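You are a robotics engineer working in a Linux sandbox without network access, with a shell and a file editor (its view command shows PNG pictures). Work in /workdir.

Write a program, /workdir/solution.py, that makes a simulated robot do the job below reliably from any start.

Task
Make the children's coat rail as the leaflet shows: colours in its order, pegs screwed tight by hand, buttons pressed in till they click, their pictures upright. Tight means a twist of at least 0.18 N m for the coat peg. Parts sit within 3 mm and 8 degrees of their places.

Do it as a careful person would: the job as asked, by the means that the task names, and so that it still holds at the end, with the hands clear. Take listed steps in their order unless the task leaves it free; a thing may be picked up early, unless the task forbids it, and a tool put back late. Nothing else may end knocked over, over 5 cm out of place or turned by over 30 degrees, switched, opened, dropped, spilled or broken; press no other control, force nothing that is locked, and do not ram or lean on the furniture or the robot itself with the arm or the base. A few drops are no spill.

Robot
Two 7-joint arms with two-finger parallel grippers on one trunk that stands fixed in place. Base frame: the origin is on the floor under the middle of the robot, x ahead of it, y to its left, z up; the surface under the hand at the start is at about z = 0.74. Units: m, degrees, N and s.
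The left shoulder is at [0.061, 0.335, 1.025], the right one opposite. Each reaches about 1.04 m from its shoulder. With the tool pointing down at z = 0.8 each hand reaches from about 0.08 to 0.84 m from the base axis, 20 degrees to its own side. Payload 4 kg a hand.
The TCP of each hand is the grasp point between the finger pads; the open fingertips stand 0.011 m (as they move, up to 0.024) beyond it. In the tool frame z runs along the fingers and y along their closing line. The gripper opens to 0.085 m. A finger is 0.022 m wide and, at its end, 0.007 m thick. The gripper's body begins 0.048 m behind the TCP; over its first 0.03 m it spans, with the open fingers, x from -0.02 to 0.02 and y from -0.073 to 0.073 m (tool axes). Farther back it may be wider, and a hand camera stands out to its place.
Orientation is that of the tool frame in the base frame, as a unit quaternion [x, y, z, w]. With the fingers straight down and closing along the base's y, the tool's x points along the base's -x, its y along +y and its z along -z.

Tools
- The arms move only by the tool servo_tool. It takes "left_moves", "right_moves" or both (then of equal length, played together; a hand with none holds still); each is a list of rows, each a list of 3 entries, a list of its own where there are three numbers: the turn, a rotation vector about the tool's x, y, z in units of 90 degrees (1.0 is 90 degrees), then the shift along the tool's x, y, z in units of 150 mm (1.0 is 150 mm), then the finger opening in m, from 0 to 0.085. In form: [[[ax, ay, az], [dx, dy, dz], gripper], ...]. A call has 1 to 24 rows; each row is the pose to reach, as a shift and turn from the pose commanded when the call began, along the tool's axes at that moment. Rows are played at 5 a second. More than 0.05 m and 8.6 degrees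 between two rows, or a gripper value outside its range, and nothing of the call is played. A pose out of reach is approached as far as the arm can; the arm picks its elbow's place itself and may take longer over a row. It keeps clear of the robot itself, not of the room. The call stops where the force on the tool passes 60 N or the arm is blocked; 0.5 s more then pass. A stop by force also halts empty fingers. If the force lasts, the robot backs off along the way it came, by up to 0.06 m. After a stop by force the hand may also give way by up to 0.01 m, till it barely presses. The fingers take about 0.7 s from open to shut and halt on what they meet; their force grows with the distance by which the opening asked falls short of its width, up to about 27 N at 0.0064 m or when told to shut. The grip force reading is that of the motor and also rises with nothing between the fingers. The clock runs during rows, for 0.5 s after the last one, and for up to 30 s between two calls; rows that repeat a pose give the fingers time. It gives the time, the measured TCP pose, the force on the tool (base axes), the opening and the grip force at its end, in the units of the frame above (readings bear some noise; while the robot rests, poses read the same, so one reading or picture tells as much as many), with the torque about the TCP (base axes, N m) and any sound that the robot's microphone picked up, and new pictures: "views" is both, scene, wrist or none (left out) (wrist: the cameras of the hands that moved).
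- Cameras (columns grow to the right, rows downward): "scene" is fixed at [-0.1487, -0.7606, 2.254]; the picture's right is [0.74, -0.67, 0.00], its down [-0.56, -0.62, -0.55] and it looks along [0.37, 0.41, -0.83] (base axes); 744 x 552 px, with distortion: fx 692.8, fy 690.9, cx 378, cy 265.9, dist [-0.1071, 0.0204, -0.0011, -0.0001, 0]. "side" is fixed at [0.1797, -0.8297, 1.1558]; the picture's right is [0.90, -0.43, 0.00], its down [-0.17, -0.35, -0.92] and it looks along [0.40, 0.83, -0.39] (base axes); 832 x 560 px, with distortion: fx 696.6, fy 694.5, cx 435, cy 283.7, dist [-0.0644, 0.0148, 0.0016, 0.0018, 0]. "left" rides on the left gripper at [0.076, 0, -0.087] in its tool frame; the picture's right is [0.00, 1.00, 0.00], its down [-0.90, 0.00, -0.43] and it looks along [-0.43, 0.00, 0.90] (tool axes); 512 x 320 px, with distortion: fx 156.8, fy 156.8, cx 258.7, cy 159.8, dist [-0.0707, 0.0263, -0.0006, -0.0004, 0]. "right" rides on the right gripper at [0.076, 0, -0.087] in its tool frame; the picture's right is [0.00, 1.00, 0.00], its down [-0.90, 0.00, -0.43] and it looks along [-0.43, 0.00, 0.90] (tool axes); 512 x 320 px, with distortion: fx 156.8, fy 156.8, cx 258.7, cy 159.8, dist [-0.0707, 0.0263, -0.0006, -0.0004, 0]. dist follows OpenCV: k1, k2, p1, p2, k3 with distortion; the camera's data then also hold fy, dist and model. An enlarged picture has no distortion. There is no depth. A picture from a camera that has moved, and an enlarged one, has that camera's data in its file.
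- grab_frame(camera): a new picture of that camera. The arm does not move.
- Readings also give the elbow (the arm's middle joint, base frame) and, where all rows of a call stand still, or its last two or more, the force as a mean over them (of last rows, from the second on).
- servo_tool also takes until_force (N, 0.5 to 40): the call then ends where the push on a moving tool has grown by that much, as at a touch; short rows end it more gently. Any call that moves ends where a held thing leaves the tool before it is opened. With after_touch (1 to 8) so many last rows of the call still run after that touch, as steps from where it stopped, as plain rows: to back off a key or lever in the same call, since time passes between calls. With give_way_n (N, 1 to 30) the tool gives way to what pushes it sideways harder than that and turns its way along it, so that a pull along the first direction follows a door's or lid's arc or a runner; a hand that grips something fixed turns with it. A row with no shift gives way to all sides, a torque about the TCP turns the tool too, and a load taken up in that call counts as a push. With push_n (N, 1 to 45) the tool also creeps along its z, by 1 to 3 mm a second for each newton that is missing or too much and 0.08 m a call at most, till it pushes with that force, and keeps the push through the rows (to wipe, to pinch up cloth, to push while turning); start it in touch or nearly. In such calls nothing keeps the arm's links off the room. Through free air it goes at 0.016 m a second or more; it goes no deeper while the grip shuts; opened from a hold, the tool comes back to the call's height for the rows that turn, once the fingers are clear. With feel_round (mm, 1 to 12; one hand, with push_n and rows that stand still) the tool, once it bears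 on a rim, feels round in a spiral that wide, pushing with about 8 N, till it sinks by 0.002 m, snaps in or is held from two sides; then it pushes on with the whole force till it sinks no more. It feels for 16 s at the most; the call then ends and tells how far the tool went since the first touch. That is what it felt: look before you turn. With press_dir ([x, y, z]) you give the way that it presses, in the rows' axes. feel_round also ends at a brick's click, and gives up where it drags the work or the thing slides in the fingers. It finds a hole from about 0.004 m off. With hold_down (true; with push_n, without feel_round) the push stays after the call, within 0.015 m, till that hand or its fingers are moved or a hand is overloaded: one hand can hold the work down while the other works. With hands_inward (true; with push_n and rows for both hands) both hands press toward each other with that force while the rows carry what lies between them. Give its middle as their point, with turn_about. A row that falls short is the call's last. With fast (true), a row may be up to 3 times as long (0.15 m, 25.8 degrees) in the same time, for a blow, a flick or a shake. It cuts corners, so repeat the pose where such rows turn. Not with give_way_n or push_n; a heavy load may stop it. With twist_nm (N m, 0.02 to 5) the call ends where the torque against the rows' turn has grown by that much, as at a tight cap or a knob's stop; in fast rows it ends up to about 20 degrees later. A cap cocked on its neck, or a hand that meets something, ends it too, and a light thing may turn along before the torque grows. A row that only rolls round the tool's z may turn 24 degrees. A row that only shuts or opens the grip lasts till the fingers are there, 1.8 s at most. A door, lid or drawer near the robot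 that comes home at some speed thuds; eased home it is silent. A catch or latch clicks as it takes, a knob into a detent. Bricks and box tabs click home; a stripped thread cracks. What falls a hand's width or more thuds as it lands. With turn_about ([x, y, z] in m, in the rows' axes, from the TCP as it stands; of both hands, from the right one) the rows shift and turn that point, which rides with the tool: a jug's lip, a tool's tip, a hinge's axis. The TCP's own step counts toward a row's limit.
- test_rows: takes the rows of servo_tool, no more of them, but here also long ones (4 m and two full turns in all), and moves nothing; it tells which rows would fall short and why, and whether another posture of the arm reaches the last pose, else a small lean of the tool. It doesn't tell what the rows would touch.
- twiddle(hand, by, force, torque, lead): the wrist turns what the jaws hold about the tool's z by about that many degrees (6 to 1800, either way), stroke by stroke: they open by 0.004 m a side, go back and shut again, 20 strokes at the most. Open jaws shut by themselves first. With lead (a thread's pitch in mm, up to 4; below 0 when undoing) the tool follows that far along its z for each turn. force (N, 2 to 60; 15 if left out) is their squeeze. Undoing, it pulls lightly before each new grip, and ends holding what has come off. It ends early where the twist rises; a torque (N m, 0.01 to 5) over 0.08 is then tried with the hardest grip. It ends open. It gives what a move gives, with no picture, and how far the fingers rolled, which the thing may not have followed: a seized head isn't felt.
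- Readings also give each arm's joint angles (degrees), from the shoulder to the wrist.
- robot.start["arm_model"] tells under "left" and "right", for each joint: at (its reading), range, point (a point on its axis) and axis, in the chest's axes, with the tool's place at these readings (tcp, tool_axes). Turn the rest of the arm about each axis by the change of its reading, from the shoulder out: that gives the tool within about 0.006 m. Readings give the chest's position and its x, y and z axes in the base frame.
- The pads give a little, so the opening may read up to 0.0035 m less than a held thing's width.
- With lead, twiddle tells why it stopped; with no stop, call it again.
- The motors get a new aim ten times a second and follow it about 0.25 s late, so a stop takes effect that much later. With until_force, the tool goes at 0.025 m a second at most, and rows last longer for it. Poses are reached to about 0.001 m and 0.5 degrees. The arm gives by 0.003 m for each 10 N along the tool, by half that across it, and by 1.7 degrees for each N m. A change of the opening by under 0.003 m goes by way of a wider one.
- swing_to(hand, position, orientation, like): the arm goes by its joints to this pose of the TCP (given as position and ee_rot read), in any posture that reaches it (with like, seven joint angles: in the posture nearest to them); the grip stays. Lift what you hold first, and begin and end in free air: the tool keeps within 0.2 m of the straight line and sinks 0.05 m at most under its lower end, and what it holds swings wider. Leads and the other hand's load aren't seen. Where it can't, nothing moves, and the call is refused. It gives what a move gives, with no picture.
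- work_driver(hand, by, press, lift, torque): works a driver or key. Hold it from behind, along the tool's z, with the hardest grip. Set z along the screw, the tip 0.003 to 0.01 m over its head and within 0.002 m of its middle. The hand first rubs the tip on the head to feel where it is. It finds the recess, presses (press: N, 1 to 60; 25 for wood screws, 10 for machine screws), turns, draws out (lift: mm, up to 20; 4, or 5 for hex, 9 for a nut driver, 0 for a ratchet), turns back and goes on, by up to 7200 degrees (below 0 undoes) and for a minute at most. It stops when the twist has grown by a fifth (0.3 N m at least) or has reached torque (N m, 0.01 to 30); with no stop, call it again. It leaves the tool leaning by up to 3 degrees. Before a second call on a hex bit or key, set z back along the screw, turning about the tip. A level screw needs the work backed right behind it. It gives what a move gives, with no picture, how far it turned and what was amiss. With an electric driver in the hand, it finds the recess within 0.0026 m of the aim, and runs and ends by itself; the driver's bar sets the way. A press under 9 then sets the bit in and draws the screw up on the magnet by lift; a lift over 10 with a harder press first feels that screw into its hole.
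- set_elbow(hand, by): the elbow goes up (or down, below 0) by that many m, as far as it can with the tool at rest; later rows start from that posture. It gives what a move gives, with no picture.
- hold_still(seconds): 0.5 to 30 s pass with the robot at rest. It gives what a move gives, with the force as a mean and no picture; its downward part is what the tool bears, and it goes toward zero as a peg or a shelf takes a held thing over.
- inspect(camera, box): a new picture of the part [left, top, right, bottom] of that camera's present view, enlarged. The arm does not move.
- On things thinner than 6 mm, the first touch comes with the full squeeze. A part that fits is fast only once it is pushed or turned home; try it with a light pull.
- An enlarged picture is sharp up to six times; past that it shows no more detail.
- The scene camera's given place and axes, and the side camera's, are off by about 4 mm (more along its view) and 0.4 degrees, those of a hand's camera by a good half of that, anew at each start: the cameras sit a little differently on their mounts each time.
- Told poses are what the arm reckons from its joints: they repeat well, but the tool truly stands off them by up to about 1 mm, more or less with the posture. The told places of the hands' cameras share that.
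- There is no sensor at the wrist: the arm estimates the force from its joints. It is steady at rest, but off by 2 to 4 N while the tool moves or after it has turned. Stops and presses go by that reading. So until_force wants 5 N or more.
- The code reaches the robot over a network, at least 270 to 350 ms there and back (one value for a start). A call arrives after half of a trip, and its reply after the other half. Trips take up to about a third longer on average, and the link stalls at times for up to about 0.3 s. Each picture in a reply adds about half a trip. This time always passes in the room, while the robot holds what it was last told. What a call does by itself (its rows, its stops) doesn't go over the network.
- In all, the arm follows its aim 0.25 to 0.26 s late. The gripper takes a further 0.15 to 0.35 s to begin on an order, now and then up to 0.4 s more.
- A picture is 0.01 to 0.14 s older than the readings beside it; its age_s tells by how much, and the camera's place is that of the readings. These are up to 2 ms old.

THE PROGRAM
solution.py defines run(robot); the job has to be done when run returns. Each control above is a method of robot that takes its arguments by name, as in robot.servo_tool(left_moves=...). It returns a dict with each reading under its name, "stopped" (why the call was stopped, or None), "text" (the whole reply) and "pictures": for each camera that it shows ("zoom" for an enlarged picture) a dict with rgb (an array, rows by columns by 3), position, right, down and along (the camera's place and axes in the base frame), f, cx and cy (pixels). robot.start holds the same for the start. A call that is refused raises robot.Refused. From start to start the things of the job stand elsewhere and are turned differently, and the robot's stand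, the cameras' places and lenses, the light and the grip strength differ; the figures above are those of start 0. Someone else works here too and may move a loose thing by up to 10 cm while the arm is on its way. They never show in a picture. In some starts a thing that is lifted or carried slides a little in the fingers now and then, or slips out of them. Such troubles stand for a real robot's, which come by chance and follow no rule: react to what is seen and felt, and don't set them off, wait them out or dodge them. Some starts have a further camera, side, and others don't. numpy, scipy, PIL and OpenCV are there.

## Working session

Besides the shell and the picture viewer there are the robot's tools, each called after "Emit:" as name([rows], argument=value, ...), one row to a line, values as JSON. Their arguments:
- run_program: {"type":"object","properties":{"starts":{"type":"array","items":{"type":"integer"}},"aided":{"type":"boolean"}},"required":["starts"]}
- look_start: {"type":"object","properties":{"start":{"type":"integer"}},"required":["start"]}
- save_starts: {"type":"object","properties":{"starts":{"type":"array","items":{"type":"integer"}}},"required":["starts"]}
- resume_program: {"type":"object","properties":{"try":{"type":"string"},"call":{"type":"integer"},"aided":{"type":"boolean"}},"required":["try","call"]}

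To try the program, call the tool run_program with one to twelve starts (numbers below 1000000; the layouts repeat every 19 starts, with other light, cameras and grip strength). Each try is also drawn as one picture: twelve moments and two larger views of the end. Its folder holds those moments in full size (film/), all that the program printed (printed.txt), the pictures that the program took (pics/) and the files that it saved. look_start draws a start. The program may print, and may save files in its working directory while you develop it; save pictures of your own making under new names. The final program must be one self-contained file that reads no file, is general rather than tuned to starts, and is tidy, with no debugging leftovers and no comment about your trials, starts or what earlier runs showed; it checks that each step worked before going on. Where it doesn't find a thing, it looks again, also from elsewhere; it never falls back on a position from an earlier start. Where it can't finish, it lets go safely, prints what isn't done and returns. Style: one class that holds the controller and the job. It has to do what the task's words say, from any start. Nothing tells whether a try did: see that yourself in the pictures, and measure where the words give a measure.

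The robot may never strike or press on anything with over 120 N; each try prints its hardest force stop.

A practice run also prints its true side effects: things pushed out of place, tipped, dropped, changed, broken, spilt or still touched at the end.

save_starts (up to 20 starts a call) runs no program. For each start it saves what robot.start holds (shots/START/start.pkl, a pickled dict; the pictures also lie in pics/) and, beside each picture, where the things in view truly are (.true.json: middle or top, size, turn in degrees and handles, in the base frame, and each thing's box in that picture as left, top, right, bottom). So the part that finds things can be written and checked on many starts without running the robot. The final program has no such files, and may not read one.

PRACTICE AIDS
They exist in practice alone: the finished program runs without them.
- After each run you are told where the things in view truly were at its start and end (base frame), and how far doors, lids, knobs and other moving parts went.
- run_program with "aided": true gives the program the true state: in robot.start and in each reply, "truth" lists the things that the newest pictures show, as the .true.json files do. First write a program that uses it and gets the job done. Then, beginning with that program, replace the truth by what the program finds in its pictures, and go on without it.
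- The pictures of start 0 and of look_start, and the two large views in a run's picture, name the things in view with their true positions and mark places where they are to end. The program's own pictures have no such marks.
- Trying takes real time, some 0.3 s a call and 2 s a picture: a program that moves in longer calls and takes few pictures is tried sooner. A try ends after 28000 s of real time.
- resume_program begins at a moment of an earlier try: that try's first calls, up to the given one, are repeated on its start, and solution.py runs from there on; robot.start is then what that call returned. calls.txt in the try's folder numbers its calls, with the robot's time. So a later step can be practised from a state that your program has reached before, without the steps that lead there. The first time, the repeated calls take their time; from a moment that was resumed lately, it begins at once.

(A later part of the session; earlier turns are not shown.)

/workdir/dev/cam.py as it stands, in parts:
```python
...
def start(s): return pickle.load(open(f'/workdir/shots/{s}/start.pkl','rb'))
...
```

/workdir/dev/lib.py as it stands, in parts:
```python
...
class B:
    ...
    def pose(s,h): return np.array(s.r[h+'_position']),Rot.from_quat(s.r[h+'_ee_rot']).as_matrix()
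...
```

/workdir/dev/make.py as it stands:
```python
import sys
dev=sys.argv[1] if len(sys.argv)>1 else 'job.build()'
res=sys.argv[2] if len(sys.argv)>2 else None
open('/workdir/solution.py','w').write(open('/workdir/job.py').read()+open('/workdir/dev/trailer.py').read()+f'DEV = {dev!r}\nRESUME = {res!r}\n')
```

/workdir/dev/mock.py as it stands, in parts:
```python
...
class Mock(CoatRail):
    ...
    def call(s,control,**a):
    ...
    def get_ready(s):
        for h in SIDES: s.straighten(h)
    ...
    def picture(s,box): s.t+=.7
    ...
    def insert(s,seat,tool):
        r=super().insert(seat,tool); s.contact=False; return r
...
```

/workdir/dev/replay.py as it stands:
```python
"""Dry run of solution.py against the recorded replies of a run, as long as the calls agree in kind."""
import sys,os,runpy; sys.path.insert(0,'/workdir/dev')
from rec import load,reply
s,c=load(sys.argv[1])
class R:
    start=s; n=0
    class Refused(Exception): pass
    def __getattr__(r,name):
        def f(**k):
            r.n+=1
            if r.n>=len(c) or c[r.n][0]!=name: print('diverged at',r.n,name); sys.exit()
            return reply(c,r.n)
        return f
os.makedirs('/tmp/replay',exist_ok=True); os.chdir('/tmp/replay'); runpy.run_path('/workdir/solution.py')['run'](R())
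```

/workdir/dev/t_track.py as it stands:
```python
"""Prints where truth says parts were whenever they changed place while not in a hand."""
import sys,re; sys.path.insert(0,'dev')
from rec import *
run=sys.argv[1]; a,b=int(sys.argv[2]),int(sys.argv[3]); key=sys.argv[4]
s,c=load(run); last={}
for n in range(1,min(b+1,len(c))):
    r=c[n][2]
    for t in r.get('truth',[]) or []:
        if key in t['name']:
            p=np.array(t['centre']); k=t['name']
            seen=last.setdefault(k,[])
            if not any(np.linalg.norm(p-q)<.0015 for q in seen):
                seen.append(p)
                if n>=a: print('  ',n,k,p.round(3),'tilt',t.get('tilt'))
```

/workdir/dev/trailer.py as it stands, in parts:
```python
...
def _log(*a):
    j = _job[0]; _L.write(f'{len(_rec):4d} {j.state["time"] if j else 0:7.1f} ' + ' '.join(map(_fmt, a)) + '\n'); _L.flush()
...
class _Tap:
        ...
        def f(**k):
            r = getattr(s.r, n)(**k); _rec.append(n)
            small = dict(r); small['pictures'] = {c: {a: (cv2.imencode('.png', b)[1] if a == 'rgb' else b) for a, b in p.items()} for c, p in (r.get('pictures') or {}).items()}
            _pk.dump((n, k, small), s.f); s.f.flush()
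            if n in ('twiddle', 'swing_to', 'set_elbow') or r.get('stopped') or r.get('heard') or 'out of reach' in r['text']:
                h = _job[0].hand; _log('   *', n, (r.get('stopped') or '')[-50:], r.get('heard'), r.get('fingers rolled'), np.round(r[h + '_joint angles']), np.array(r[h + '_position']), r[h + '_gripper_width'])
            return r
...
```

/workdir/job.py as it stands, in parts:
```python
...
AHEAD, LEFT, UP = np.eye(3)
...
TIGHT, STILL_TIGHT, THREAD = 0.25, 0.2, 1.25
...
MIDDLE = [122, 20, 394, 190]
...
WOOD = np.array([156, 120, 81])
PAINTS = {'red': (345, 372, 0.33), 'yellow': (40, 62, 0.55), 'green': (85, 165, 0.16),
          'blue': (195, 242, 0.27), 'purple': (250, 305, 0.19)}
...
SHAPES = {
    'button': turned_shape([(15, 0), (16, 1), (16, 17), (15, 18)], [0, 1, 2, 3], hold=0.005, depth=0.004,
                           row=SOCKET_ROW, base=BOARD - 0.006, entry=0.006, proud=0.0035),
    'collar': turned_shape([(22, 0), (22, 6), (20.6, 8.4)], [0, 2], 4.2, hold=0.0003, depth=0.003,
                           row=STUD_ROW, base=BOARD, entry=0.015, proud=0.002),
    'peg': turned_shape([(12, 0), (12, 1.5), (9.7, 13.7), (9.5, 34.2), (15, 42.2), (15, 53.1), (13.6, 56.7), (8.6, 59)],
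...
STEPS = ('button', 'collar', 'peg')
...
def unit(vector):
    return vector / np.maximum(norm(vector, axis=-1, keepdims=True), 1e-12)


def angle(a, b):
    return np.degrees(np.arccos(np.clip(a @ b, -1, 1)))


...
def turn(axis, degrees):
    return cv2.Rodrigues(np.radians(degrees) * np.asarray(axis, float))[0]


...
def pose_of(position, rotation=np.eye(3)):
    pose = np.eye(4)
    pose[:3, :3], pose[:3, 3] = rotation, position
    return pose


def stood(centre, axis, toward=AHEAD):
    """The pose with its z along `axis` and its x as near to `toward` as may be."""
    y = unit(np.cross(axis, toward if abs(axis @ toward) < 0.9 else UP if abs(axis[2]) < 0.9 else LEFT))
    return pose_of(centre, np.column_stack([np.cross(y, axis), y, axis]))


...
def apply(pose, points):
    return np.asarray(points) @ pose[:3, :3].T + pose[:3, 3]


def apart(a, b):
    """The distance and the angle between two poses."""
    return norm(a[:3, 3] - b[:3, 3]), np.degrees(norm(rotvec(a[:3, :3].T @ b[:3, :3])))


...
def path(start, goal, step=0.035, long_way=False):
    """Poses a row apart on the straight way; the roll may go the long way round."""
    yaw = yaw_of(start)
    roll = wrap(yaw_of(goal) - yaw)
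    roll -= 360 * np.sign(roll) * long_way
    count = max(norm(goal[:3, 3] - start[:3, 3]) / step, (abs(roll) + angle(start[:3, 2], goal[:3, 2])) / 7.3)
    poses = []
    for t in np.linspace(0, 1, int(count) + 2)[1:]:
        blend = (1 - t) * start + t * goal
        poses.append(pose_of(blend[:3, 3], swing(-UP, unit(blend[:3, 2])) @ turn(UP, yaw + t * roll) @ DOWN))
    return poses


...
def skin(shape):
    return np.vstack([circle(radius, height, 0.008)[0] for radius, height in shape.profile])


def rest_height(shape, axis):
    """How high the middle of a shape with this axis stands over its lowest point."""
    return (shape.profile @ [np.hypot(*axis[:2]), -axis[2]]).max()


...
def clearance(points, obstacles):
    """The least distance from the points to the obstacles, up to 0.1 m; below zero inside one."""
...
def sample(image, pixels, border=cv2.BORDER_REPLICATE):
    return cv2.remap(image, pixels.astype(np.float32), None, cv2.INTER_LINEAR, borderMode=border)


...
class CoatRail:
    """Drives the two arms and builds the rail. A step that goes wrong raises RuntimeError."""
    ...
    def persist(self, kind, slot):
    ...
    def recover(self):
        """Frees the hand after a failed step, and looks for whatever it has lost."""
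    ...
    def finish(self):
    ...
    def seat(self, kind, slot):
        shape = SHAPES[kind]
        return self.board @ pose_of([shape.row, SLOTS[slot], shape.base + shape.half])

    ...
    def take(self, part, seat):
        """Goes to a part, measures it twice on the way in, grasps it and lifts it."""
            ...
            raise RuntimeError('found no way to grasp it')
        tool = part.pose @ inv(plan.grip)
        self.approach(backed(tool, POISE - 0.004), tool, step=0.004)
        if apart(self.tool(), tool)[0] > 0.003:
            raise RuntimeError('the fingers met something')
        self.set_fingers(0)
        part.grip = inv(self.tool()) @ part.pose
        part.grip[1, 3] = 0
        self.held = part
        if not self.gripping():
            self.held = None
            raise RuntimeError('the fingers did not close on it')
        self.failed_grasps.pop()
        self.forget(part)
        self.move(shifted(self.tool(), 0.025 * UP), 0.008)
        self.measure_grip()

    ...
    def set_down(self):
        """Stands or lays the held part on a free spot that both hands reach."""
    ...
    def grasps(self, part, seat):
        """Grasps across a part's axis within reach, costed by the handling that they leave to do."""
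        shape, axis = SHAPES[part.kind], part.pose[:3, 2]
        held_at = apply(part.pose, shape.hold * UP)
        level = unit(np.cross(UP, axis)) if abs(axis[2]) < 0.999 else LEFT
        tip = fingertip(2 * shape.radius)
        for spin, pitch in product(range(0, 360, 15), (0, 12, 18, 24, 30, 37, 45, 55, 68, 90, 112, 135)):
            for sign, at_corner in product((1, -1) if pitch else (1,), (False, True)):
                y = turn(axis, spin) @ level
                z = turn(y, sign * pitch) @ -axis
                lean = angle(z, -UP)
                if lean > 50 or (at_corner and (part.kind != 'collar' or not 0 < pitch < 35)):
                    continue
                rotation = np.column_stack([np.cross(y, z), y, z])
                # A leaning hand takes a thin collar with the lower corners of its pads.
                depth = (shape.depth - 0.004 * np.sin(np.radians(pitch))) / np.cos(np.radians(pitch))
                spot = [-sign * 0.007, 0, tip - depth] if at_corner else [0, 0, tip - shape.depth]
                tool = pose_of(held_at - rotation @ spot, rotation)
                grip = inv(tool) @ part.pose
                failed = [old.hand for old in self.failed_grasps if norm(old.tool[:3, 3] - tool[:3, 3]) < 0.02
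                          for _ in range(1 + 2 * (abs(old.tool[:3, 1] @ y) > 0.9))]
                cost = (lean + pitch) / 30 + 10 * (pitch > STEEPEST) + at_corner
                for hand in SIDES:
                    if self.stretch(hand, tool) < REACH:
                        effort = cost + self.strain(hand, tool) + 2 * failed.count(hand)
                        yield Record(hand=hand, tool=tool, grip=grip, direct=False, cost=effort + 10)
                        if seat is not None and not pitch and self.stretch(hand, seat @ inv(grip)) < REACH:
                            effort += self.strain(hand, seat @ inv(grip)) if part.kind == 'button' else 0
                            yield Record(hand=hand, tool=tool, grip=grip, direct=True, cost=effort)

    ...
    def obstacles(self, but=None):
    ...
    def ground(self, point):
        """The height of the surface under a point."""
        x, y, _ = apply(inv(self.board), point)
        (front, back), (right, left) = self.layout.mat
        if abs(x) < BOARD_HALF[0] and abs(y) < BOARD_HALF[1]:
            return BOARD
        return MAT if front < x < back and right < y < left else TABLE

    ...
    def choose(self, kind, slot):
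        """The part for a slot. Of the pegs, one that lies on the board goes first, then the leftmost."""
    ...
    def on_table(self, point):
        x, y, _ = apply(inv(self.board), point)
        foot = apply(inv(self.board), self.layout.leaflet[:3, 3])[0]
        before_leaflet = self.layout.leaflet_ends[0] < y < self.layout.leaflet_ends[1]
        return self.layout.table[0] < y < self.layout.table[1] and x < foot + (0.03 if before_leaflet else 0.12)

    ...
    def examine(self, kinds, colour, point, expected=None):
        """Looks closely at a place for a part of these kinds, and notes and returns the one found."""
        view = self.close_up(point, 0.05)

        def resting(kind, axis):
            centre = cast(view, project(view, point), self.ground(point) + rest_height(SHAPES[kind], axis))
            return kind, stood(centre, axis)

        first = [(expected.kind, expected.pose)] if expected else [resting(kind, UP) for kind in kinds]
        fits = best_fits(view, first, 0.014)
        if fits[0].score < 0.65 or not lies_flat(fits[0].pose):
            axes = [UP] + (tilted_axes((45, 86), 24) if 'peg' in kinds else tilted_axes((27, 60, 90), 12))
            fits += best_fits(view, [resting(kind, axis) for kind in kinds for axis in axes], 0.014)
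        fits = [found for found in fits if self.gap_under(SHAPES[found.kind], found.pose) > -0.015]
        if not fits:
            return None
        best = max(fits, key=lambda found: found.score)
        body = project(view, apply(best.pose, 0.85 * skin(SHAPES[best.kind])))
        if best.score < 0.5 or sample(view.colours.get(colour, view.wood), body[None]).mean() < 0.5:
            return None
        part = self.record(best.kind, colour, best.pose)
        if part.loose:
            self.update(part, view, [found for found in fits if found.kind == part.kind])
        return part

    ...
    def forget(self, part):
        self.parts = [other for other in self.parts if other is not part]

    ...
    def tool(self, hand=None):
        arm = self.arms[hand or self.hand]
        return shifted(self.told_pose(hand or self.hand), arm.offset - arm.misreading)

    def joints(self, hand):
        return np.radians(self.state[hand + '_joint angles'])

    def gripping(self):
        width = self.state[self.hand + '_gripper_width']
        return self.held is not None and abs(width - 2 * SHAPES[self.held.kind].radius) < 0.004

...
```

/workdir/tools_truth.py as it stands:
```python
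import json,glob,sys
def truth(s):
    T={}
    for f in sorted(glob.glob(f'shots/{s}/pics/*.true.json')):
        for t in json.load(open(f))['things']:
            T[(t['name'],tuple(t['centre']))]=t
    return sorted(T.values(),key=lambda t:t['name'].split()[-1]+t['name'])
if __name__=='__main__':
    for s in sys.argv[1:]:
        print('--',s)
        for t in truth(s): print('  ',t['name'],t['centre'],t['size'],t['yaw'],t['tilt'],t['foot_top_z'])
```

```bash
cd /workdir; python3 - <<'E'
s=open('job.py').read()
def rep(a,b,n=1):
    global s
    assert s.count(a)==n,(a,s.count(a))
    s=s.replace(a,b)
rep("'yellow': (40, 62, 0.55)","'yellow': (39, 62, 0.45)")
rep("""        if best.score < 0.5 or sample(view.colours.get(colour, view.wood), body[None]).mean() < 0.5:
            return None
""","""        painted = sample(view.colours.get(colour, view.wood), body[None]).mean() > 0.5
        in_place = expected is not None and apart(best.pose, expected.pose)[0] < 0.006
        if best.score < 0.5 or not (painted or in_place):
            return None
""")
rep("""        self.held = part
        if not self.gripping():
            self.held = None
            raise RuntimeError('the fingers did not close on it')
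        self.failed_grasps.pop()
        self.forget(part)
""","""        self.held = part
        self.forget(part)
        if not self.gripping():
            raise RuntimeError('the fingers did not close on it')
        self.failed_grasps.pop()
""")
open('job.py','w').write(s)
E
cat dev/mock.py; cat dev/scen1.py
```

```text
"""Offline check of the planner: ideal robot, perception replaced by the truth."""
import sys,pickle,time,importlib,numpy as np
sys.path.insert(0,'/workdir')
import job; from job import *
from tools_truth import truth
np.set_printoptions(suppress=True,precision=3,linewidth=200)
def emulate(arm,q,goal,n=3):
    for _ in range(n):
        tool,J,pts=arm_state(arm,q)
        e=np.r_[goal[:3,3]-tool[:3,3],rotvec(goal[:3,:3]@tool[:3,:3].T)]
        q=q+J.T@np.linalg.solve(J@J.T+1e-6*np.eye(6),e)
    return q
def world(s):
    T=truth(s); b=[t for t in T if 'board' in t['name']][0]['centre']; board=pose_of([b[0],b[1],0]); parts=[]
    for t in T:
        kind=t['name'].split()[-1]
        if kind not in STEPS: continue
        c=np.array(t['centre']); x,y=c[0]-b[0],c[1]-b[1]; axis=UP
        if t['tilt']>1:
            out=min([(abs(x+.105),-AHEAD),(abs(x-.193),AHEAD),(abs(y+.4),-LEFT),(abs(y-.4),LEFT)],key=lambda a:a[0])[1]
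            axis=np.cos(np.radians(t['tilt']))*UP+np.sin(np.radians(t['tilt']))*out
            if t['tilt']==90: axis=unit(np.array([.08,-.99,0]))
        else: c[2]=(MAT if c[2]-SHAPES[kind].half>.745 else TABLE)+SHAPES[kind].half
        a=np.radians(t['yaw']+90)
        parts.append(Record(kind=kind,colour=None if kind=='peg' else t['name'].split()[0],pose=pose_of(c,swing(UP,axis)@turn(UP,t['yaw']+90)),loose=True,grip=None,sure=True,sightings=[]))
    for y in (-.21,-.14,-.07,.14,.21): parts.append(Record(kind='dowel',colour=None,pose=board@pose_of([.131,y,MAT+.005]),loose=False,grip=None))
    return board,parts
class Robot:
    class Refused(Exception): pass
    def __init__(s,n): s.start=pickle.load(open(f'/workdir/shots/{n}/start.pkl','rb'))
class Mock(CoatRail):
    verbose=False
    def __init__(s,n):
        super().__init__(Robot(n)); s.n=n; s.t=0; s.calls=0; s.events=[]; s.worst=1
        s.board,s.parts=world(n)
        s.layout=Record(mat=np.array([[-.105,.193],[-.399,.399]]),table=[-.595,.633],leaflet_ends=[-.23,.2],leaflet=s.board@pose_of([.225,0,TABLE],turn(LEFT,LEAFLET_LEAN)))
        s.order=list(PAINTS)
    def put(s,hand,q):
        tool=arm_state(s.arms[hand],q)[0]
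        s.state.update({hand+'_position':tool[:3,3],hand+'_ee_rot':Rotation.from_matrix(tool[:3,:3]).as_quat(),hand+'_joint angles':np.degrees(q)})
    def call(s,control,**a):
        s.calls+=1; s.t+=.9; h=a.get('hand',s.hand); arm=s.arms[h]; q=s.joints(h)
        if control=='swing_to':
            s.put(h,emulate(arm,np.radians([-12,4,-12,116,1,60,134]),pose_of(a['position'],Rotation.from_quat(a['orientation']).as_matrix()),8)); s.t+=4
        elif control=='set_elbow':
            goal=s.tool(h); z0=arm_state(arm,q)[2][3][2]; s.t+=2
            for _ in range(60):
                _,J,p=arm_state(arm,q); n=np.linalg.svd(J)[2][-1]*.02
                c=max((emulate(arm,q+k*n,goal,1) for k in (1,-1)),key=lambda q:arm_state(arm,q)[2][3][2]); z=arm_state(arm,c)[2][3][2]
                if z<=p[3][2]+1e-5 or z>z0+a['by'] or (c<JOINT_LIMITS[0]).any() or (c>JOINT_LIMITS[1]).any(): break
                q=c
            s.put(h,q)
        elif control=='servo_tool':
            start=s.tool(h); last=start
            for r,d,g in a[h+'_moves']:
                goal=start@pose_of(np.array(d)*.15,Rotation.from_rotvec(np.array(r)*np.pi/2).as_matrix())
                dd,da=apart(last,goal); assert dd<.05 and da<8.6,(dd,da); last=goal; s.t+=.2
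                q=emulate(arm,q,goal)
                if (q<JOINT_LIMITS[0]-.06).any() or (q>JOINT_LIMITS[1]+.06).any(): s.ev('LIMIT',np.degrees(q).round())
                if g>0: s.state[h+'_gripper_width']=g
                elif s.target is not None: s.state[h+'_gripper_width']=2*SHAPES[s.target.kind].radius
                cloud=s.cloud() if s.held else hull(s.state[h+'_gripper_width'])
                c=clearance(apply(goal,cloud),[o for o in s.obstacles(s.target)]) if not s.contact else 1
                if c<-.002: s.ev('HIT',round(c,4),goal[:3,3],sys._getframe(2).f_code.co_name,sys._getframe(4).f_code.co_name)
            s.put(h,q)
        return {'stopped':None}
    target=None; contact=False
    def ev(s,*a):
        if not s.events or s.events[-1][0]!=a[0] or a[0] not in('HIT','LIMIT'): s.events.append(a)
    def get_ready(s):
        for h in SIDES: s.straighten(h)
    def plan_pick(s,part,seat):
        t=time.process_time(); p=super().plan_pick(part,seat); t=time.process_time()-t; s.t+=t; s.target=part
        s.ev('pick',(part.colour or '')[:3]+part.kind[:3],None if p is None else f"{p.hand[0]} {'D' if p.direct else 's'} lean{angle(p.tool[:3,2],-UP):.0f} pitch{angle(p.grip[:3,2],-UP):.0f} yaw{yaw_of(p.tool):.0f} c{p.cost:.1f}",f'{t:.0f}s',part.pose[:3,3])
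        return p
    def picture(s,box): s.t+=.7
    def scan(s,*a,**k): pass
    def search(s,e): pass
    def measure(s,part):
        s.t+=.7
        if not s.in_sight(part.pose[:3,3]): s.ev('unseen',project(s.whole_view(),part.pose[:3,3]))
    def measure_grip(s): s.t+=.7
    def measure_seat(s,k,seat): s.t+=.7; return seat
    def check_seated(s,part,seat): s.t+=.7
    def screw(s): s.t+=120; return True
    def insert(s,seat,tool):
        r=super().insert(seat,tool); s.contact=False; return r
    def line_up(s,*a):
        s.contact=True; return super().line_up(*a)
    def enter(s,part,tool,feel): s.contact=True; s.move(tool); s.heard='snap'; return True
    def lower(s,most): s.contact=True; s.move(shifted(s.tool(),-(most-.002)*UP)); s.contact=False; return True
if __name__=='__main__':
    v='-v' in sys.argv
    for n in [int(a) for a in sys.argv[1:] if a!='-v']:
        m=Mock(n); t=time.time(); m.build()
        picks=[e for e in m.events if e[0]=='pick']
        print('##',n,'picks',len(picks),'calls',m.calls,'sim',round(m.t),'cpu',round(time.time()-t),flush=True)
        for e in m.events:
            if v or e[0]!='pick' or e[2] is None or float(e[3][:-1])>4: print('   ',*e)
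job.get_ready()
def once(job, name, fn):
    def g(*a, **k):
        delattr(job, name); return fn(*a, **k)
    setattr(job, name, g)
def shallow(part, tool, feel, job=job):
    job.heard = ''; job.approach(shifted(tool, 0.009 * UP), shifted(tool, 0.003 * UP)); return True
def with_drop(job, kind, slot):
    def traverse(poses):
        if job.held and norm((poses[-1] - job.tool())[:2, 3]) > 0.08:
            del job.traverse
            part, arm = job.held, job.arms[job.hand]; job.held = None
            job.follow(poses[:int(len(poses) * 0.6) + 1]); job.set_fingers(0.06); job.set_fingers(0); job.held = part
            _log('DROPPED', job.tool())
        CoatRail.traverse(job, poses)
    job.traverse = traverse; job.persist(kind, slot); vars(job).pop('traverse', None)
once(job, 'enter', shallow); job.persist('button', 2)
with_drop(job, 'button', 1)
with_drop(job, 'collar', 2)
def flawed(part, seat, job=job):
    CoatRail.check_seated(job, part, seat); return 'test flaw'
once(job, 'check_seated', flawed)
with_drop(job, 'peg', 2)
job.finish()
```

```bash
cd /workdir; cat > dev/stress.py <<'E'
"""Planner stress: one part displaced at random (pushed, or dropped and lying), earlier steps already fitted."""
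import sys,io,contextlib; sys.path.insert(0,'/workdir/dev')
from mock import *
def trial(seed,verbose=False):
    g=np.random.default_rng(seed); m=Mock(int(g.integers(19))); m.get_ready()
    kind=STEPS[g.integers(3)]; slot=int(g.integers(5))
    for k in STEPS:
        for i in range(5):
            if (k,i)==(kind,slot): break
            p=m.choose(k,i); p.pose=m.seat(k,i); p.loose=False; m.fitted.add((k,i))
        else: continue
        break
    part=m.choose(kind,slot); shape=SHAPES[kind]; dropped=g.random()<.5
    for _ in range(500):
        d=turn(UP,g.uniform(0,360))@AHEAD; c=part.pose[:3,3].copy()
        if dropped: t=g.random(); goal=[m.seat(kind,slot)[:3,3],apply(m.board,[-.175,0,0])][g.integers(2)]; c=c*(1-t)+t*goal+d*g.uniform(0,.1)
        else: c=c+d*g.uniform(.04,.1)
        axis=UP
        if dropped and (kind=='peg' or (kind=='button' and g.random()<.4)): axis=unit(turn(UP,g.uniform(0,360))@AHEAD+UP*(.07 if kind=='peg' else 0))
        elif dropped and kind=='button' and g.random()<.3: axis=-UP
        c[2]=m.ground(c)+rest_height(shape,axis); pose=stood(c,axis)@pose_of(0,turn(UP,g.uniform(0,360)))
        pts=apply(pose,skin(shape))
        if len({m.ground(p) for p in pts})==1 and clearance(pts+.002*UP,m.obstacles(part))>0 and m.on_table(c) and apply(inv(m.board),c)[0]<.22: break
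    part.pose=pose; out=io.StringIO(); t=time.time()
    with contextlib.redirect_stdout(out): m.persist(kind,slot)
    ok=(kind,slot) in m.fitted; picks=[e for e in m.events if e[0]=='pick']
    bad=[e for e in m.events if e[0] in('HIT','LIMIT')]
    print(seed,'OK ' if ok else 'FAIL','L',m.n,kind,slot,'drop' if dropped else 'push',apply(inv(m.board),c),axis,'picks',len(picks),'cpu',round(time.time()-t),*bad[:1],out.getvalue()[:70].replace('\n',';'),flush=True)
    if verbose:
        for e in m.events: print('   ',*e)
        print(out.getvalue())
    return m
if __name__=='__main__':
    if sys.argv[1]=='-v': [trial(int(a),True) for a in sys.argv[2:]]
    else:
        for seed in range(int(sys.argv[1]),int(sys.argv[2])): trial(seed)
E
export OMP_NUM_THREADS=1; timeout 100 python3 dev/stress.py 0 6
cat > dev/scen2.py <<'E'
job.get_ready()
G = globals(); true_face = G['read_face']
def false_face(view, pose, true_face=true_face):
    return true_face(view, pose) @ pose_of(0, turn(AHEAD, 180))
part = job.choose('button', 2); part.pose = part.pose @ pose_of(0, turn(AHEAD, 180))
G['read_face'] = false_face
for i in range(4):
    try:
        job.take(part, job.seat('button', 2)); job.set_down()
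    except RuntimeError as e:
        _log('SCEN', e); job.recover(); part = job.choose('button', 2)
    if part.pose[2, 2] > 0.9: break
G['read_face'] = true_face
_log('FLIPPED', part)
job.forget(part); job.persist('button', 2); job.persist('collar', 2)
keep = {}
def screw(job=job, keep=keep):
    r = CoatRail.screw(job)
    for by, torque in ((40, 0.2), (-40, 0.18), (40, 0.25)):
        job.picture(MIDDLE); _log('PEG', str([(t['centre'], t['yaw']) for t in job.state.get('truth', []) if 'coat peg' in t['name'] and t['centre'][2] > 0.8]))
        job.call('twiddle', hand=job.hand, by=by, force=15, torque=torque, lead=THREAD * np.sign(by))
    job.picture(MIDDLE); _log('PEG', str([(t['centre'], t['yaw']) for t in job.state.get('truth', []) if 'coat peg' in t['name'] and t['centre'][2] > 0.8]))
    return r
job.screw = screw
job.persist('peg', 2)
job.finish()
E
python3 dev/make.py "$(cat dev/scen2.py)"; python3 dev/replay.py 014_start28 | tail -3;  (nohup nice python3 dev/stress.py 6 260 > /tmp/stress1.txt 2>&1 &)
```

```text
0 OK  L 16 collar 2 drop [-0.226  0.047  0.744] [0. 0. 1.] picks 1 cpu 1 
1 OK  L 8 collar 3 drop [0.099 0.002 0.754] [0. 0. 1.] picks 2 cpu 4 
2 OK  L 15 button 0 push [ 0.141 -0.377  0.759] [0. 0. 1.] picks 2 cpu 2 
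3 OK  L 15 button 0 push [ 0.037 -0.441  0.749] [0. 0. 1.] picks 2 cpu 2 
4 OK  L 13 peg 4 push [ 0.071 -0.273  0.779] [0. 0. 1.] picks 1 cpu 1 
5 OK  L 12 peg 0 push [0.145 0.174 0.779] [0. 0. 1.] picks 2 cpu 2 
diverged at 127 servo_tool
```

Emit:
run_program(starts=[23,30,37], aided=true)

```text
start 23: the program ran to its end; ended at 607 s after 325 calls; force stops 0; side effects: none; picture: runs/015_start23/film.png
truly, at the start (base frame, m): red collar middle [0.672, 0.138, 0.754], turned 162.0 degrees; yellow collar middle [0.643, 0.349, 0.754], turned 114.0 degrees; green collar middle [0.717, 0.369, 0.754], turned 65.0 degrees; blue collar middle [0.678, 0.009, 0.754], turned -154.0 degrees; purple collar middle [0.449, 0.251, 0.751], turned -135.0 degrees; coat peg middle [0.737, 0.254, 0.779], turned 75.0 degrees; red heart button middle [0.611, -0.413, 0.759], turned 53.0 degrees; coat peg middle [0.744, 0.083, 0.779], turned -163.0 degrees; yellow mushroom button middle [0.538, -0.34, 0.759], turned -161.0 degrees; coat peg middle [0.658, -0.097, 0.779], turned -31.0 degrees; green tree button middle [0.593, -0.3, 0.759], turned -80.0 degrees; coat peg middle [0.728, -0.165, 0.779], turned -74.0 degrees; blue boat button middle [0.718, -0.306, 0.759], turned -27.0 degrees; coat peg middle [0.692, -0.249, 0.779], turned -179.0 degrees; purple house button middle [0.528, -0.39, 0.759], turned 178.0 degrees; peg board middle [0.563, -0.015, 0.765], turned -90.0 degrees
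truly, at the end (base frame, m): red collar middle [0.672, 0.138, 0.754], turned 162.0 degrees; yellow collar middle [0.643, 0.349, 0.754], turned 114.0 degrees; green collar middle [0.539, -0.015, 0.77], turned 63.0 degrees; blue collar middle [0.678, 0.009, 0.754], turned -154.0 degrees; purple collar middle [0.449, 0.251, 0.751], turned -135.0 degrees; coat peg middle [0.539, -0.015, 0.804], turned 92.0 degrees; red heart button middle [0.611, -0.413, 0.759], turned 53.0 degrees; coat peg middle [0.744, 0.083, 0.779], turned -163.0 degrees; yellow mushroom button middle [0.538, -0.34, 0.759], turned -161.0 degrees; coat peg middle [0.658, -0.097, 0.779], turned -31.0 degrees; green tree button middle [0.591, -0.015, 0.769], turned -90.0 degrees; coat peg middle [0.728, -0.165, 0.779], turned -74.0 degrees; blue boat button middle [0.718, -0.306, 0.759], turned -27.0 degrees; coat peg middle [0.692, -0.249, 0.779], turned -179.0 degrees; purple house button middle [0.528, -0.39, 0.759], turned 178.0 degrees
Not done (counted from the left): button 1, button 2, button 4, button 5, collar 1, collar 2, collar 4, collar 5, peg 1, peg 2, peg 4, peg 5

start 30: the program ran to its end; ended at 743 s after 366 calls; force stops 0; side effects: none; picture: runs/015_start30/film.png
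truly, at the start (base frame, m): red collar middle [0.523, 0.384, 0.754], turned 91.0 degrees; yellow collar middle [0.784, 0.415, 0.744], turned -124.0 degrees; green collar middle [0.504, 0.255, 0.753], turned -37.0 degrees; blue collar middle [0.514, 0.176, 0.754], turned 5.0 degrees; purple collar middle [0.471, 0.468, 0.744], turned -45.0 degrees; coat peg middle [0.708, 0.29, 0.779], turned 90.0 degrees; red heart button middle [0.683, -0.375, 0.759], turned -65.0 degrees; coat peg middle [0.771, 0.139, 0.779], turned -122.0 degrees; yellow mushroom button middle [0.524, -0.305, 0.759], turned -69.0 degrees; coat peg middle [0.727, -0.076, 0.779], turned 110.0 degrees; green tree button middle [0.658, -0.277, 0.759], turned -8.0 degrees; coat peg middle [0.792, -0.106, 0.779], turned -159.0 degrees; blue boat button middle [0.74, -0.283, 0.759], turned 8.0 degrees; coat peg middle [0.704, -0.225, 0.779], turned -77.0 degrees; purple house button middle [0.519, -0.365, 0.759], turned 107.0 degrees; peg board middle [0.613, -0.015, 0.765], turned -90.0 degrees
truly, at the end (base frame, m): red collar middle [0.523, 0.384, 0.754], turned 91.0 degrees; yellow collar middle [0.784, 0.415, 0.744], turned -124.0 degrees; green collar middle [0.59, -0.015, 0.77], turned -19.0 degrees; blue collar middle [0.514, 0.176, 0.754], turned 5.0 degrees; purple collar middle [0.471, 0.468, 0.744], turned -45.0 degrees; coat peg middle [0.59, -0.015, 0.804], turned 76.0 degrees; red heart button middle [0.683, -0.375, 0.759], turned -65.0 degrees; coat peg middle [0.771, 0.139, 0.779], turned -122.0 degrees; yellow mushroom button middle [0.524, -0.305, 0.759], turned -69.0 degrees; coat peg middle [0.727, -0.076, 0.779], turned 110.0 degrees; green tree button middle [0.642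, -0.015, 0.769], turned -90.0 degrees; coat peg middle [0.792, -0.106, 0.779], turned -159.0 degrees; blue boat button middle [0.74, -0.283, 0.759], turned 8.0 degrees; coat peg middle [0.438, 0.002, 0.769], turned -77.0 degrees; purple house button middle [0.519, -0.365, 0.759], turned 107.0 degrees
Not done (counted from the left): button 1, button 2, button 4, button 5, collar 1, collar 2, collar 4, collar 5, peg 1, peg 2, peg 4, peg 5

start 37: the program ran to its end; ended at 726 s after 355 calls; force stops 0; side effects: none; picture: runs/015_start37/film.png
truly, at the start (base frame, m): red collar middle [0.661, 0.425, 0.744], turned 127.0 degrees; yellow collar middle [0.789, -0.02, 0.754], turned 99.0 degrees; green collar middle [0.709, 0.255, 0.754], turned 128.0 degrees; blue collar middle [0.53, 0.229, 0.754], turned -69.0 degrees; purple collar middle [0.631, 0.312, 0.754], turned 122.0 degrees; coat peg middle [0.771, 0.153, 0.779], turned -22.0 degrees; red heart button middle [0.664, -0.426, 0.759], turned 104.0 degrees; coat peg middle [0.702, 0.077, 0.779], turned -1.0 degrees; yellow mushroom button middle [0.528, -0.363, 0.759], turned 41.0 degrees; coat peg middle [0.72, -0.111, 0.779], turned 97.0 degrees; green tree button middle [0.643, -0.35, 0.759], turned -80.0 degrees; coat peg middle [0.791, -0.176, 0.779], turned 48.0 degrees; blue boat button middle [0.77, -0.342, 0.759], turned 111.0 degrees; coat peg middle [0.702, -0.264, 0.779], turned 161.0 degrees; purple house button middle [0.627, -0.492, 0.749], turned 84.0 degrees; peg board middle [0.613, -0.065, 0.765], turned -90.0 degrees
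truly, at the end (base frame, m): red collar middle [0.661, 0.425, 0.744], turned 127.0 degrees; yellow collar middle [0.789, -0.02, 0.754], turned 99.0 degrees; green collar middle [0.59, -0.065, 0.77], turned 112.0 degrees; blue collar middle [0.53, 0.229, 0.754], turned -69.0 degrees; purple collar middle [0.631, 0.312, 0.754], turned 122.0 degrees; coat peg middle [0.59, -0.065, 0.804], turned 8.0 degrees; red heart button middle [0.664, -0.426, 0.759], turned 104.0 degrees; coat peg middle [0.702, 0.077, 0.779], turned -1.0 degrees; yellow mushroom button middle [0.528, -0.363, 0.759], turned 41.0 degrees; coat peg middle [0.72, -0.111, 0.779], turned 97.0 degrees; green tree button middle [0.642, -0.065, 0.769], turned -90.0 degrees; coat peg middle [0.791, -0.176, 0.779], turned 48.0 degrees; blue boat button middle [0.77, -0.342, 0.759], turned 111.0 degrees; coat peg middle [0.438, 0.003, 0.769], turned 162.0 degrees; purple house button middle [0.627, -0.492, 0.749], turned 84.0 degrees
Not done (counted from the left): button 1, button 2, button 4, button 5, collar 1, collar 2, collar 4, collar 5, peg 1, peg 2, peg 4, peg 5
```

```bash
cd /workdir; for r in 23 30 37; do echo == $r; grep 'PEG\|twiddle\|FLIPPED\|SCEN\|RAISED' runs/015_start$r/log.txt | cut -c1-130; python3 dev/t_track.py 015_start$r 1 300 'green tree' | awk '{printf "%s:%s ", $1, $NF}'; echo; done; grep -c OK /tmp/stress1.txt; grep -v ' OK ' /tmp/stress1.txt | cut -c1-200; grep ' OK .*\(HIT\|LIMIT\)' /tmp/stress1.txt | cut -c1-200
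```

```text
== 23
 154   194.7 make_way RAISED found no way to grasp it
 154   194.7 SCEN found no way to grasp it
 176   231.5 SCEN found no way to grasp it
 198   268.5 SCEN found no way to grasp it
 219   301.8 SCEN found no way to grasp it
 219   301.8 FLIPPED [green button <[ 593.6 -299.4  759. ] z[ 0.  0. -1.] b10.0>?]
 313   431.8    * twiddle  None 810.0000 [ 16.  57. -44.  68.  38.  70. 165.] [ 0.5397 -0.0146  0.8421] 0.0444
 314   493.9    * twiddle he twist at the wrist rose to the torque asked for None 644.0000 [ 27.  51. -19.  68.  16.  64.  57.] [ 
 315   560.7 PEG [([0.54, -0.015, 0.804], 92.0)]
 316   560.7    * twiddle he twist at the wrist rose to the torque asked for None 1.0000 [ 26.  51. -19.  69.  17.  64.  57.] [ 0.
 317   572.9 PEG [([0.54, -0.015, 0.804], 92.0)]
 318   572.9    * twiddle he twist at the wrist rose to the torque asked for None -2.0000 [ 27.  51. -18.  69.  16.  63.  52.] [ 0
 319   585.7 PEG [([0.539, -0.015, 0.804], 93.0)]
 320   585.7    * twiddle he twist at the wrist rose to the torque asked for None 1.0000 [ 27.  51. -19.  69.  16.  63.  56.] [ 0.
 321   598.9 PEG [([0.539, -0.015, 0.804], 92.0)]
1:0 262:1 264:1 265:1 266:1 269:1 271:1 
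== 30
 171   248.0 make_way RAISED found no way to grasp it
 171   248.0 SCEN found no way to grasp it
 200   313.9 make_way RAISED found no way to grasp it
 200   313.9 SCEN found no way to grasp it
 222   351.9 SCEN found no way to grasp it
 243   388.7 SCEN found no way to grasp it
 243   388.7 FLIPPED [green button <[ 659.3 -277.7  759. ] z[ 0.  0. -1.] b82.0>?]
 354   569.1    * twiddle  None 790.0000 [ 20.  59. -34.  57.  31.  72. 155.] [ 0.5898 -0.0152  0.8412] 0.0449
 355   629.8    * twiddle he twist at the wrist rose to the torque asked for None 666.0000 [ 27.  55. -15.  59.  14.  67.  56.] [ 
 356   696.0 PEG [([0.59, -0.015, 0.804], 80.0)]
 357   696.0    * twiddle he twist at the wrist rose to the torque asked for None 0.0000 [ 27.  55. -15.  58.  14.  68.  56.] [ 0.
 358   708.6 PEG [([0.59, -0.015, 0.804], 80.0)]
 359   708.6    * twiddle he twist at the wrist rose to the torque asked for None -2.0000 [ 28.  55. -14.  58.  13.  68.  50.] [ 0
 360   721.4 PEG [([0.59, -0.015, 0.804], 80.0)]
 361   721.4    * twiddle he twist at the wrist rose to the torque asked for None 2.0000 [ 27.  55. -14.  58.  14.  68.  53.] [ 0.
 362   734.0 PEG [([0.59, -0.015, 0.804], 76.0)]
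1:0 283:0 285:0 286:0 287:0 290:1 292:0 
== 37
 157   257.2 make_way RAISED found no way to grasp it
 157   257.2 SCEN found no way to grasp it
 195   319.2 SCEN found no way to grasp it
 217   356.2 SCEN found no way to grasp it
 239   393.0 SCEN found no way to grasp it
 239   393.0 FLIPPED [green button <[ 642.4 -350.4  759. ] z[ 0.  0. -1.] b10.0>?]
 343   550.6    * twiddle  None 790.0000 [ 26.  62. -32.  48.  29.  75. 155.] [ 0.5907 -0.0644  0.8414] 0.0445
 344   611.9    * twiddle he twist at the wrist rose to the torque asked for None 656.0000 [ 32.  59. -13.  49.  12.  72.  50.] [ 
 345   678.2 PEG [([0.59, -0.065, 0.804], 13.0)]
 346   678.2    * twiddle he twist at the wrist rose to the torque asked for None 0.0000 [ 32.  59. -13.  49.  12.  72.  51.] [ 0.
 347   691.0 PEG [([0.59, -0.065, 0.804], 8.0)]
 348   691.0    * twiddle he twist at the wrist rose to the torque asked for None -1.0000 [ 32.  59. -13.  49.  12.  72.  50.] [ 0
 349   703.9 PEG [([0.59, -0.065, 0.804], 11.0)]
 350   703.9    * twiddle he twist at the wrist rose to the torque asked for None 1.0000 [ 32.  60. -13.  48.  12.  73.  50.] [ 0.
 351   716.8 PEG [([0.59, -0.065, 0.804], 8.0)]
1:0 276:0 278:0 279:1 280:0 283:1 285:0 
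9
Traceback (most recent call last):
  File "/workdir/dev/stress.py", line 36, in <module>
    for seed in range(int(sys.argv[1]),int(sys.argv[2])): trial(seed)
                                                          ~~~~~^^^^^^
  File "/workdir/dev/stress.py", line 25, in trial
    with contextlib.redirect_stdout(out): m.persist(kind,slot)
                                          ~~~~~~~~~^^^^^^^^^^^
  File "/workdir/job.py", line 504, in persist
    self.mount(kind, slot)
    ~~~~~~~~~~^^^^^^^^^^^^
  File "/workdir/job.py", line 524, in mount
    self.set_down()
    ~~~~~~~~~~~~~^^
  File "/workdir/job.py", line 721, in set_down
    self.travel(shifted(plan.tool, 0.025 * UP))
    ~~~~~~~~~~~^^^^^^^^^^^^^^^^^^^^^^^^^^^^^^^^
  File "/workdir/job.py", line 1370, in travel
    self.traverse(leg)
    ~~~~~~~~~~~~~^^^^^
  File "/workdir/job.py", line 1353, in traverse
    stopped = self.follow(poses)
  File "/workdir/job.py", line 1345, in follow
    stopped = self.call('servo_tool', **{self.hand + '_moves': rows}, **options)['stopped']
              ~~~~~~~~~^^^^^^^^^^^^^^^^^^^^^^^^^^^^^^^^^^^^^^^^^^^^^^^^^^^^^^^^^
  File "/workdir/dev/mock.py", line 57, in call
    dd,da=apart(last,goal); assert dd<.05 and da<8.6,(dd,da); last=goal; s.t+=.2
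                                   ^^^^^^^^^^^^^^^^^
AssertionError: (np.float64(0.0033100828288268737), np.float64(8.79741070999358))
14 OK  L 2 peg 3 push [ 0.172 -0.244  0.779] [0. 0. 1.] picks 2 cpu 2 ('HIT', np.float64(-0.0039), array([ 0.781, -0.206,  0.811]), 'traverse', 'take') 
```

```bash
cd /workdir; python3 - <<'E'
s=open('job.py').read()
def rep(a,b,n=1):
    global s
    assert s.count(a)==n,(a,s.count(a))
    s=s.replace(a,b)
rep("""    count = max(norm(goal[:3, 3] - start[:3, 3]) / step, (abs(roll) + angle(start[:3, 2], goal[:3, 2])) / 7.3)
""","""    count = max(norm(goal[:3, 3] - start[:3, 3]) / step, abs(roll) / 7.3 + angle(start[:3, 2], goal[:3, 2]) / 5.2)
""")
rep("""        held_at = apply(part.pose, shape.hold * UP)
""","""        held_at = apply(part.pose, shape.hold * (-UP if axis[2] < -0.5 else UP))
""")
open('job.py','w').write(s)
E
export OMP_NUM_THREADS=1; (timeout 560 python3 dev/stress.py 0 150 > /tmp/stress1.txt 2>&1 &) ; timeout 560 python3 dev/stress.py 150 300 > /tmp/stress2.txt 2>&1; cat /tmp/stress[12].txt > /tmp/st.txt; grep -c ' OK ' /tmp/st.txt; grep -v ' OK ' /tmp/st.txt | cut -c1-200; grep ' OK .*\(HIT\|LIMIT\)' /tmp/st.txt | sed 's/np.float64//' | cut -c1-200
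```

```text
258
98 FAIL L 6 peg 3 drop [ 0.08  -0.125  0.764] [-0.185  0.98   0.07 ] picks 36 cpu 23 blue place, peg: found no way to grasp it;blue place, peg: found no wa
103 FAIL L 10 button 0 drop [ 0.085 -0.317  0.759] [-0. -0. -1.] picks 11 cpu 15 red place, button: found no way there;red place, button: found no way 
108 FAIL L 0 peg 4 drop [ 0.023 -0.146  0.78 ] [-0.987  0.147  0.07 ] picks 36 cpu 25 purple place, peg: found no way to grasp it;purple place, peg: found n
113 FAIL L 5 button 3 drop [-0.007 -0.258  0.759] [-0. -0. -1.] picks 36 cpu 49 blue place, button: found no way to grasp it;blue place, button: found
210 FAIL L 5 peg 3 drop [-0.017 -0.04   0.78 ] [ 0.998 -0.01   0.07 ] picks 36 cpu 20 blue place, peg: found no way to grasp it;blue place, peg: found no wa
275 FAIL L 4 peg 4 drop [ 0.094 -0.196  0.764] [-0.246 -0.967  0.07 ] picks 36 cpu 18 purple place, peg: found no way to grasp it;purple place, peg: found n
14 OK  L 2 peg 3 push [ 0.172 -0.244  0.779] [0. 0. 1.] picks 2 cpu 2 ('HIT', (-0.0039), array([ 0.781, -0.206,  0.811]), 'traverse', 'take') 
173 OK  L 15 button 3 drop [-0.036 -0.191  0.775] [-0. -0. -1.] picks 3 cpu 5 ('HIT', (-0.0027), array([ 0.57 , -0.268,  0.8  ]), 'traverse', 'take') 
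```

```bash
cd /workdir; diff dev/job_v4.py job.py; pgrep -fa stress; grep -c 'peg.*drop' /tmp/st.txt; grep -c 'button.*drop.*-1\.' /tmp/st.txt; grep FAIL /tmp/st.txt | cut -c1-110
```

```text
50c50
< PAINTS = {'red': (345, 372, 0.33), 'yellow': (40, 62, 0.55), 'green': (85, 165, 0.16),
---
> PAINTS = {'red': (345, 372, 0.33), 'yellow': (39, 62, 0.45), 'green': (85, 165, 0.16),
166c166
<     count = max(norm(goal[:3, 3] - start[:3, 3]) / step, (abs(roll) + angle(start[:3, 2], goal[:3, 2])) / 7.3)
---
>     count = max(norm(goal[:3, 3] - start[:3, 3]) / step, abs(roll) / 7.3 + angle(start[:3, 2], goal[:3, 2]) / 5.2)
590a591
>         self.forget(part)
592d592
<             self.held = None
595d594
<         self.forget(part)
769c768
<         held_at = apply(part.pose, shape.hold * UP)
---
>         held_at = apply(part.pose, shape.hold * (-UP if axis[2] < -0.5 else UP))
1146c1145,1147
<         if best.score < 0.5 or sample(view.colours.get(colour, view.wood), body[None]).mean() < 0.5:
---
>         painted = sample(view.colours.get(colour, view.wood), body[None]).mean() > 0.5
>         in_place = expected is not None and apart(best.pose, expected.pose)[0] < 0.006
>         if best.score < 0.5 or not (painted or in_place):
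45
11
98 FAIL L 6 peg 3 drop [ 0.08  -0.125  0.764] [-0.185  0.98   0.07 ] picks 36 cpu 23 blue place, peg: found no
103 FAIL L 10 button 0 drop [ 0.085 -0.317  0.759] [-0. -0. -1.] picks 11 cpu 15 red place, button: found no w
108 FAIL L 0 peg 4 drop [ 0.023 -0.146  0.78 ] [-0.987  0.147  0.07 ] picks 36 cpu 25 purple place, peg: found
113 FAIL L 5 button 3 drop [-0.007 -0.258  0.759] [-0. -0. -1.] picks 36 cpu 49 blue place, button: found no w
210 FAIL L 5 peg 3 drop [-0.017 -0.04   0.78 ] [ 0.998 -0.01   0.07 ] picks 36 cpu 20 blue place, peg: found n
275 FAIL L 4 peg 4 drop [ 0.094 -0.196  0.764] [-0.246 -0.967  0.07 ] picks 36 cpu 18 purple place, peg: found
```

```bash
cd /workdir; export OMP_NUM_THREADS=1; timeout 200 python3 dev/stress.py -v 103 173 | cut -c1-170 | head -50
```

```text
103 FAIL L 10 button 0 drop [ 0.085 -0.317  0.759] [-0. -0. -1.] picks 11 cpu 13 red place, button: found no way there;red place, button: found no way 
    pick redbut None 0s [ 0.648 -0.332  0.759]
    pick redbut None 0s [ 0.648 -0.332  0.759]
    pick grebut r s lean0 pitch0 yaw15 c10.8 0s [ 0.614 -0.343  0.759]
    pick grebut r s lean0 pitch0 yaw15 c10.8 0s [ 0.614 -0.343  0.759]
    pick redbut r s lean45 pitch135 yaw-30 c26.1 1s [ 0.648 -0.332  0.759]
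    pick redbut l s lean45 pitch45 yaw75 c13.2 0s [0.338 0.12  0.756]
    pick redbut l s lean45 pitch45 yaw75 c19.2 1s [0.338 0.12  0.756]
    pick redbut l s lean22 pitch112 yaw75 c24.6 1s [0.338 0.12  0.756]
    pick redbut l s lean45 pitch45 yaw75 c25.2 2s [0.338 0.12  0.756]
    pick redbut l s lean22 pitch112 yaw75 c30.6 2s [0.338 0.12  0.756]
    pick redbut l s lean45 pitch45 yaw75 c31.2 2s [0.338 0.12  0.756]
red place, button: found no way there
red place, button: found no way there
red place, button: found no way there
red place, button: found no way there
red place, button: found no way there
red place, button: found no way there

173 OK  L 15 button 3 drop [-0.036 -0.191  0.775] [-0. -0. -1.] picks 3 cpu 4 ('HIT', np.float64(-0.0027), array([ 0.57 , -0.268,  0.8  ]), 'traverse', 'take') 
    pick blubut r s lean45 pitch135 yaw-120 c26.5 1s [ 0.577 -0.256  0.775]
    HIT -0.0027 [ 0.57  -0.268  0.8  ] traverse take
    pick blubut r s lean22 pitch68 yaw-90 c13.3 0s [ 0.438 -0.     0.756]
    pick blubut r D lean0 pitch0 yaw-15 c0.8 0s [ 0.438 -0.     0.749]
```

```bash
cd /workdir; export OMP_NUM_THREADS=1; cat > /tmp/x1.py <<'E'
import sys; sys.path.insert(0,'/workdir/dev')
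from stress import *
import traceback
tr=CoatRail.travel
def t(s,goal,*a,**k):
    try: return tr(s,goal,*a,**k)
    except RuntimeError:
        if not t.n: sys.stderr.write(str([f.name for f in traceback.extract_stack()[-5:]])+f' {s.hand} {s.tool()} {np.degrees(s.joints(s.hand))}\n')
        t.n+=1; raise
t.n=0
CoatRail.travel=t
trial(103)
E
python3 /tmp/x1.py 2>&1 | cut -c1-200 &
cat > /tmp/x2.py <<'E'
import sys; sys.path.insert(0,'/workdir/dev')
from stress import *
rg=CoatRail.room_to_grasp
for gap,tol in ((.006,0),(.006,.002)):
    job.GAP=gap; CoatRail.room_to_grasp=lambda s,*a: rg(s,*a)+tol
    print(gap,tol)
    for seed in (98,108,113,210,275): trial(seed)
E
python3 /tmp/x2.py | sed 's/np.float64//' | cut -c1-170; wait
```

```text
['take', 'close_in', 'use', 'rest', 't'] right [[ 0.183  0.966  0.183  0.333]
 [ 0.683 -0.259  0.683  0.102]
 [ 0.707 -0.    -0.707  0.854]
 [ 0.     0.     0.     1.   ]] [  13.424   43.14   -44.927  131.215  169.763   24.916 -133.119]
103 FAIL L 10 button 0 drop [ 0.085 -0.317  0.759] [-0. -0. -1.] picks 11 cpu 12 red place, button: found no way there;red place, button: found no way 
0.006 0
98 FAIL L 6 peg 3 drop [ 0.08  -0.125  0.764] [-0.185  0.98   0.07 ] picks 36 cpu 22 blue place, peg: found no way to grasp it;blue place, peg: found no wa
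108 FAIL L 0 peg 4 drop [ 0.023 -0.146  0.78 ] [-0.987  0.147  0.07 ] picks 36 cpu 18 purple place, peg: found no way to grasp it;purple place, peg: found n
113 FAIL L 5 button 3 drop [-0.007 -0.258  0.759] [-0. -0. -1.] picks 36 cpu 43 blue place, button: found no way to grasp it;blue place, button: found
210 FAIL L 5 peg 3 drop [-0.017 -0.04   0.78 ] [ 0.998 -0.01   0.07 ] picks 36 cpu 17 blue place, peg: found no way to grasp it;blue place, peg: found no wa
275 FAIL L 4 peg 4 drop [ 0.094 -0.196  0.764] [-0.246 -0.967  0.07 ] picks 36 cpu 20 purple place, peg: found no way to grasp it;purple place, peg: found n
0.006 0.002
98 FAIL L 6 peg 3 drop [ 0.08  -0.125  0.764] [-0.185  0.98   0.07 ] picks 36 cpu 15 blue place, peg: found no way to grasp it;blue place, peg: found no wa
108 OK  L 0 peg 4 drop [ 0.023 -0.146  0.78 ] [-0.987  0.147  0.07 ] picks 3 cpu 3 
113 OK  L 5 button 3 drop [-0.007 -0.258  0.759] [-0. -0. -1.] picks 3 cpu 3 
210 FAIL L 5 peg 3 drop [-0.017 -0.04   0.78 ] [ 0.998 -0.01   0.07 ] picks 36 cpu 29 blue place, peg: found no way to grasp it;blue place, peg: found no wa
275 OK  L 4 peg 4 drop [ 0.094 -0.196  0.764] [-0.246 -0.967  0.07 ] picks 2 cpu 3 
```

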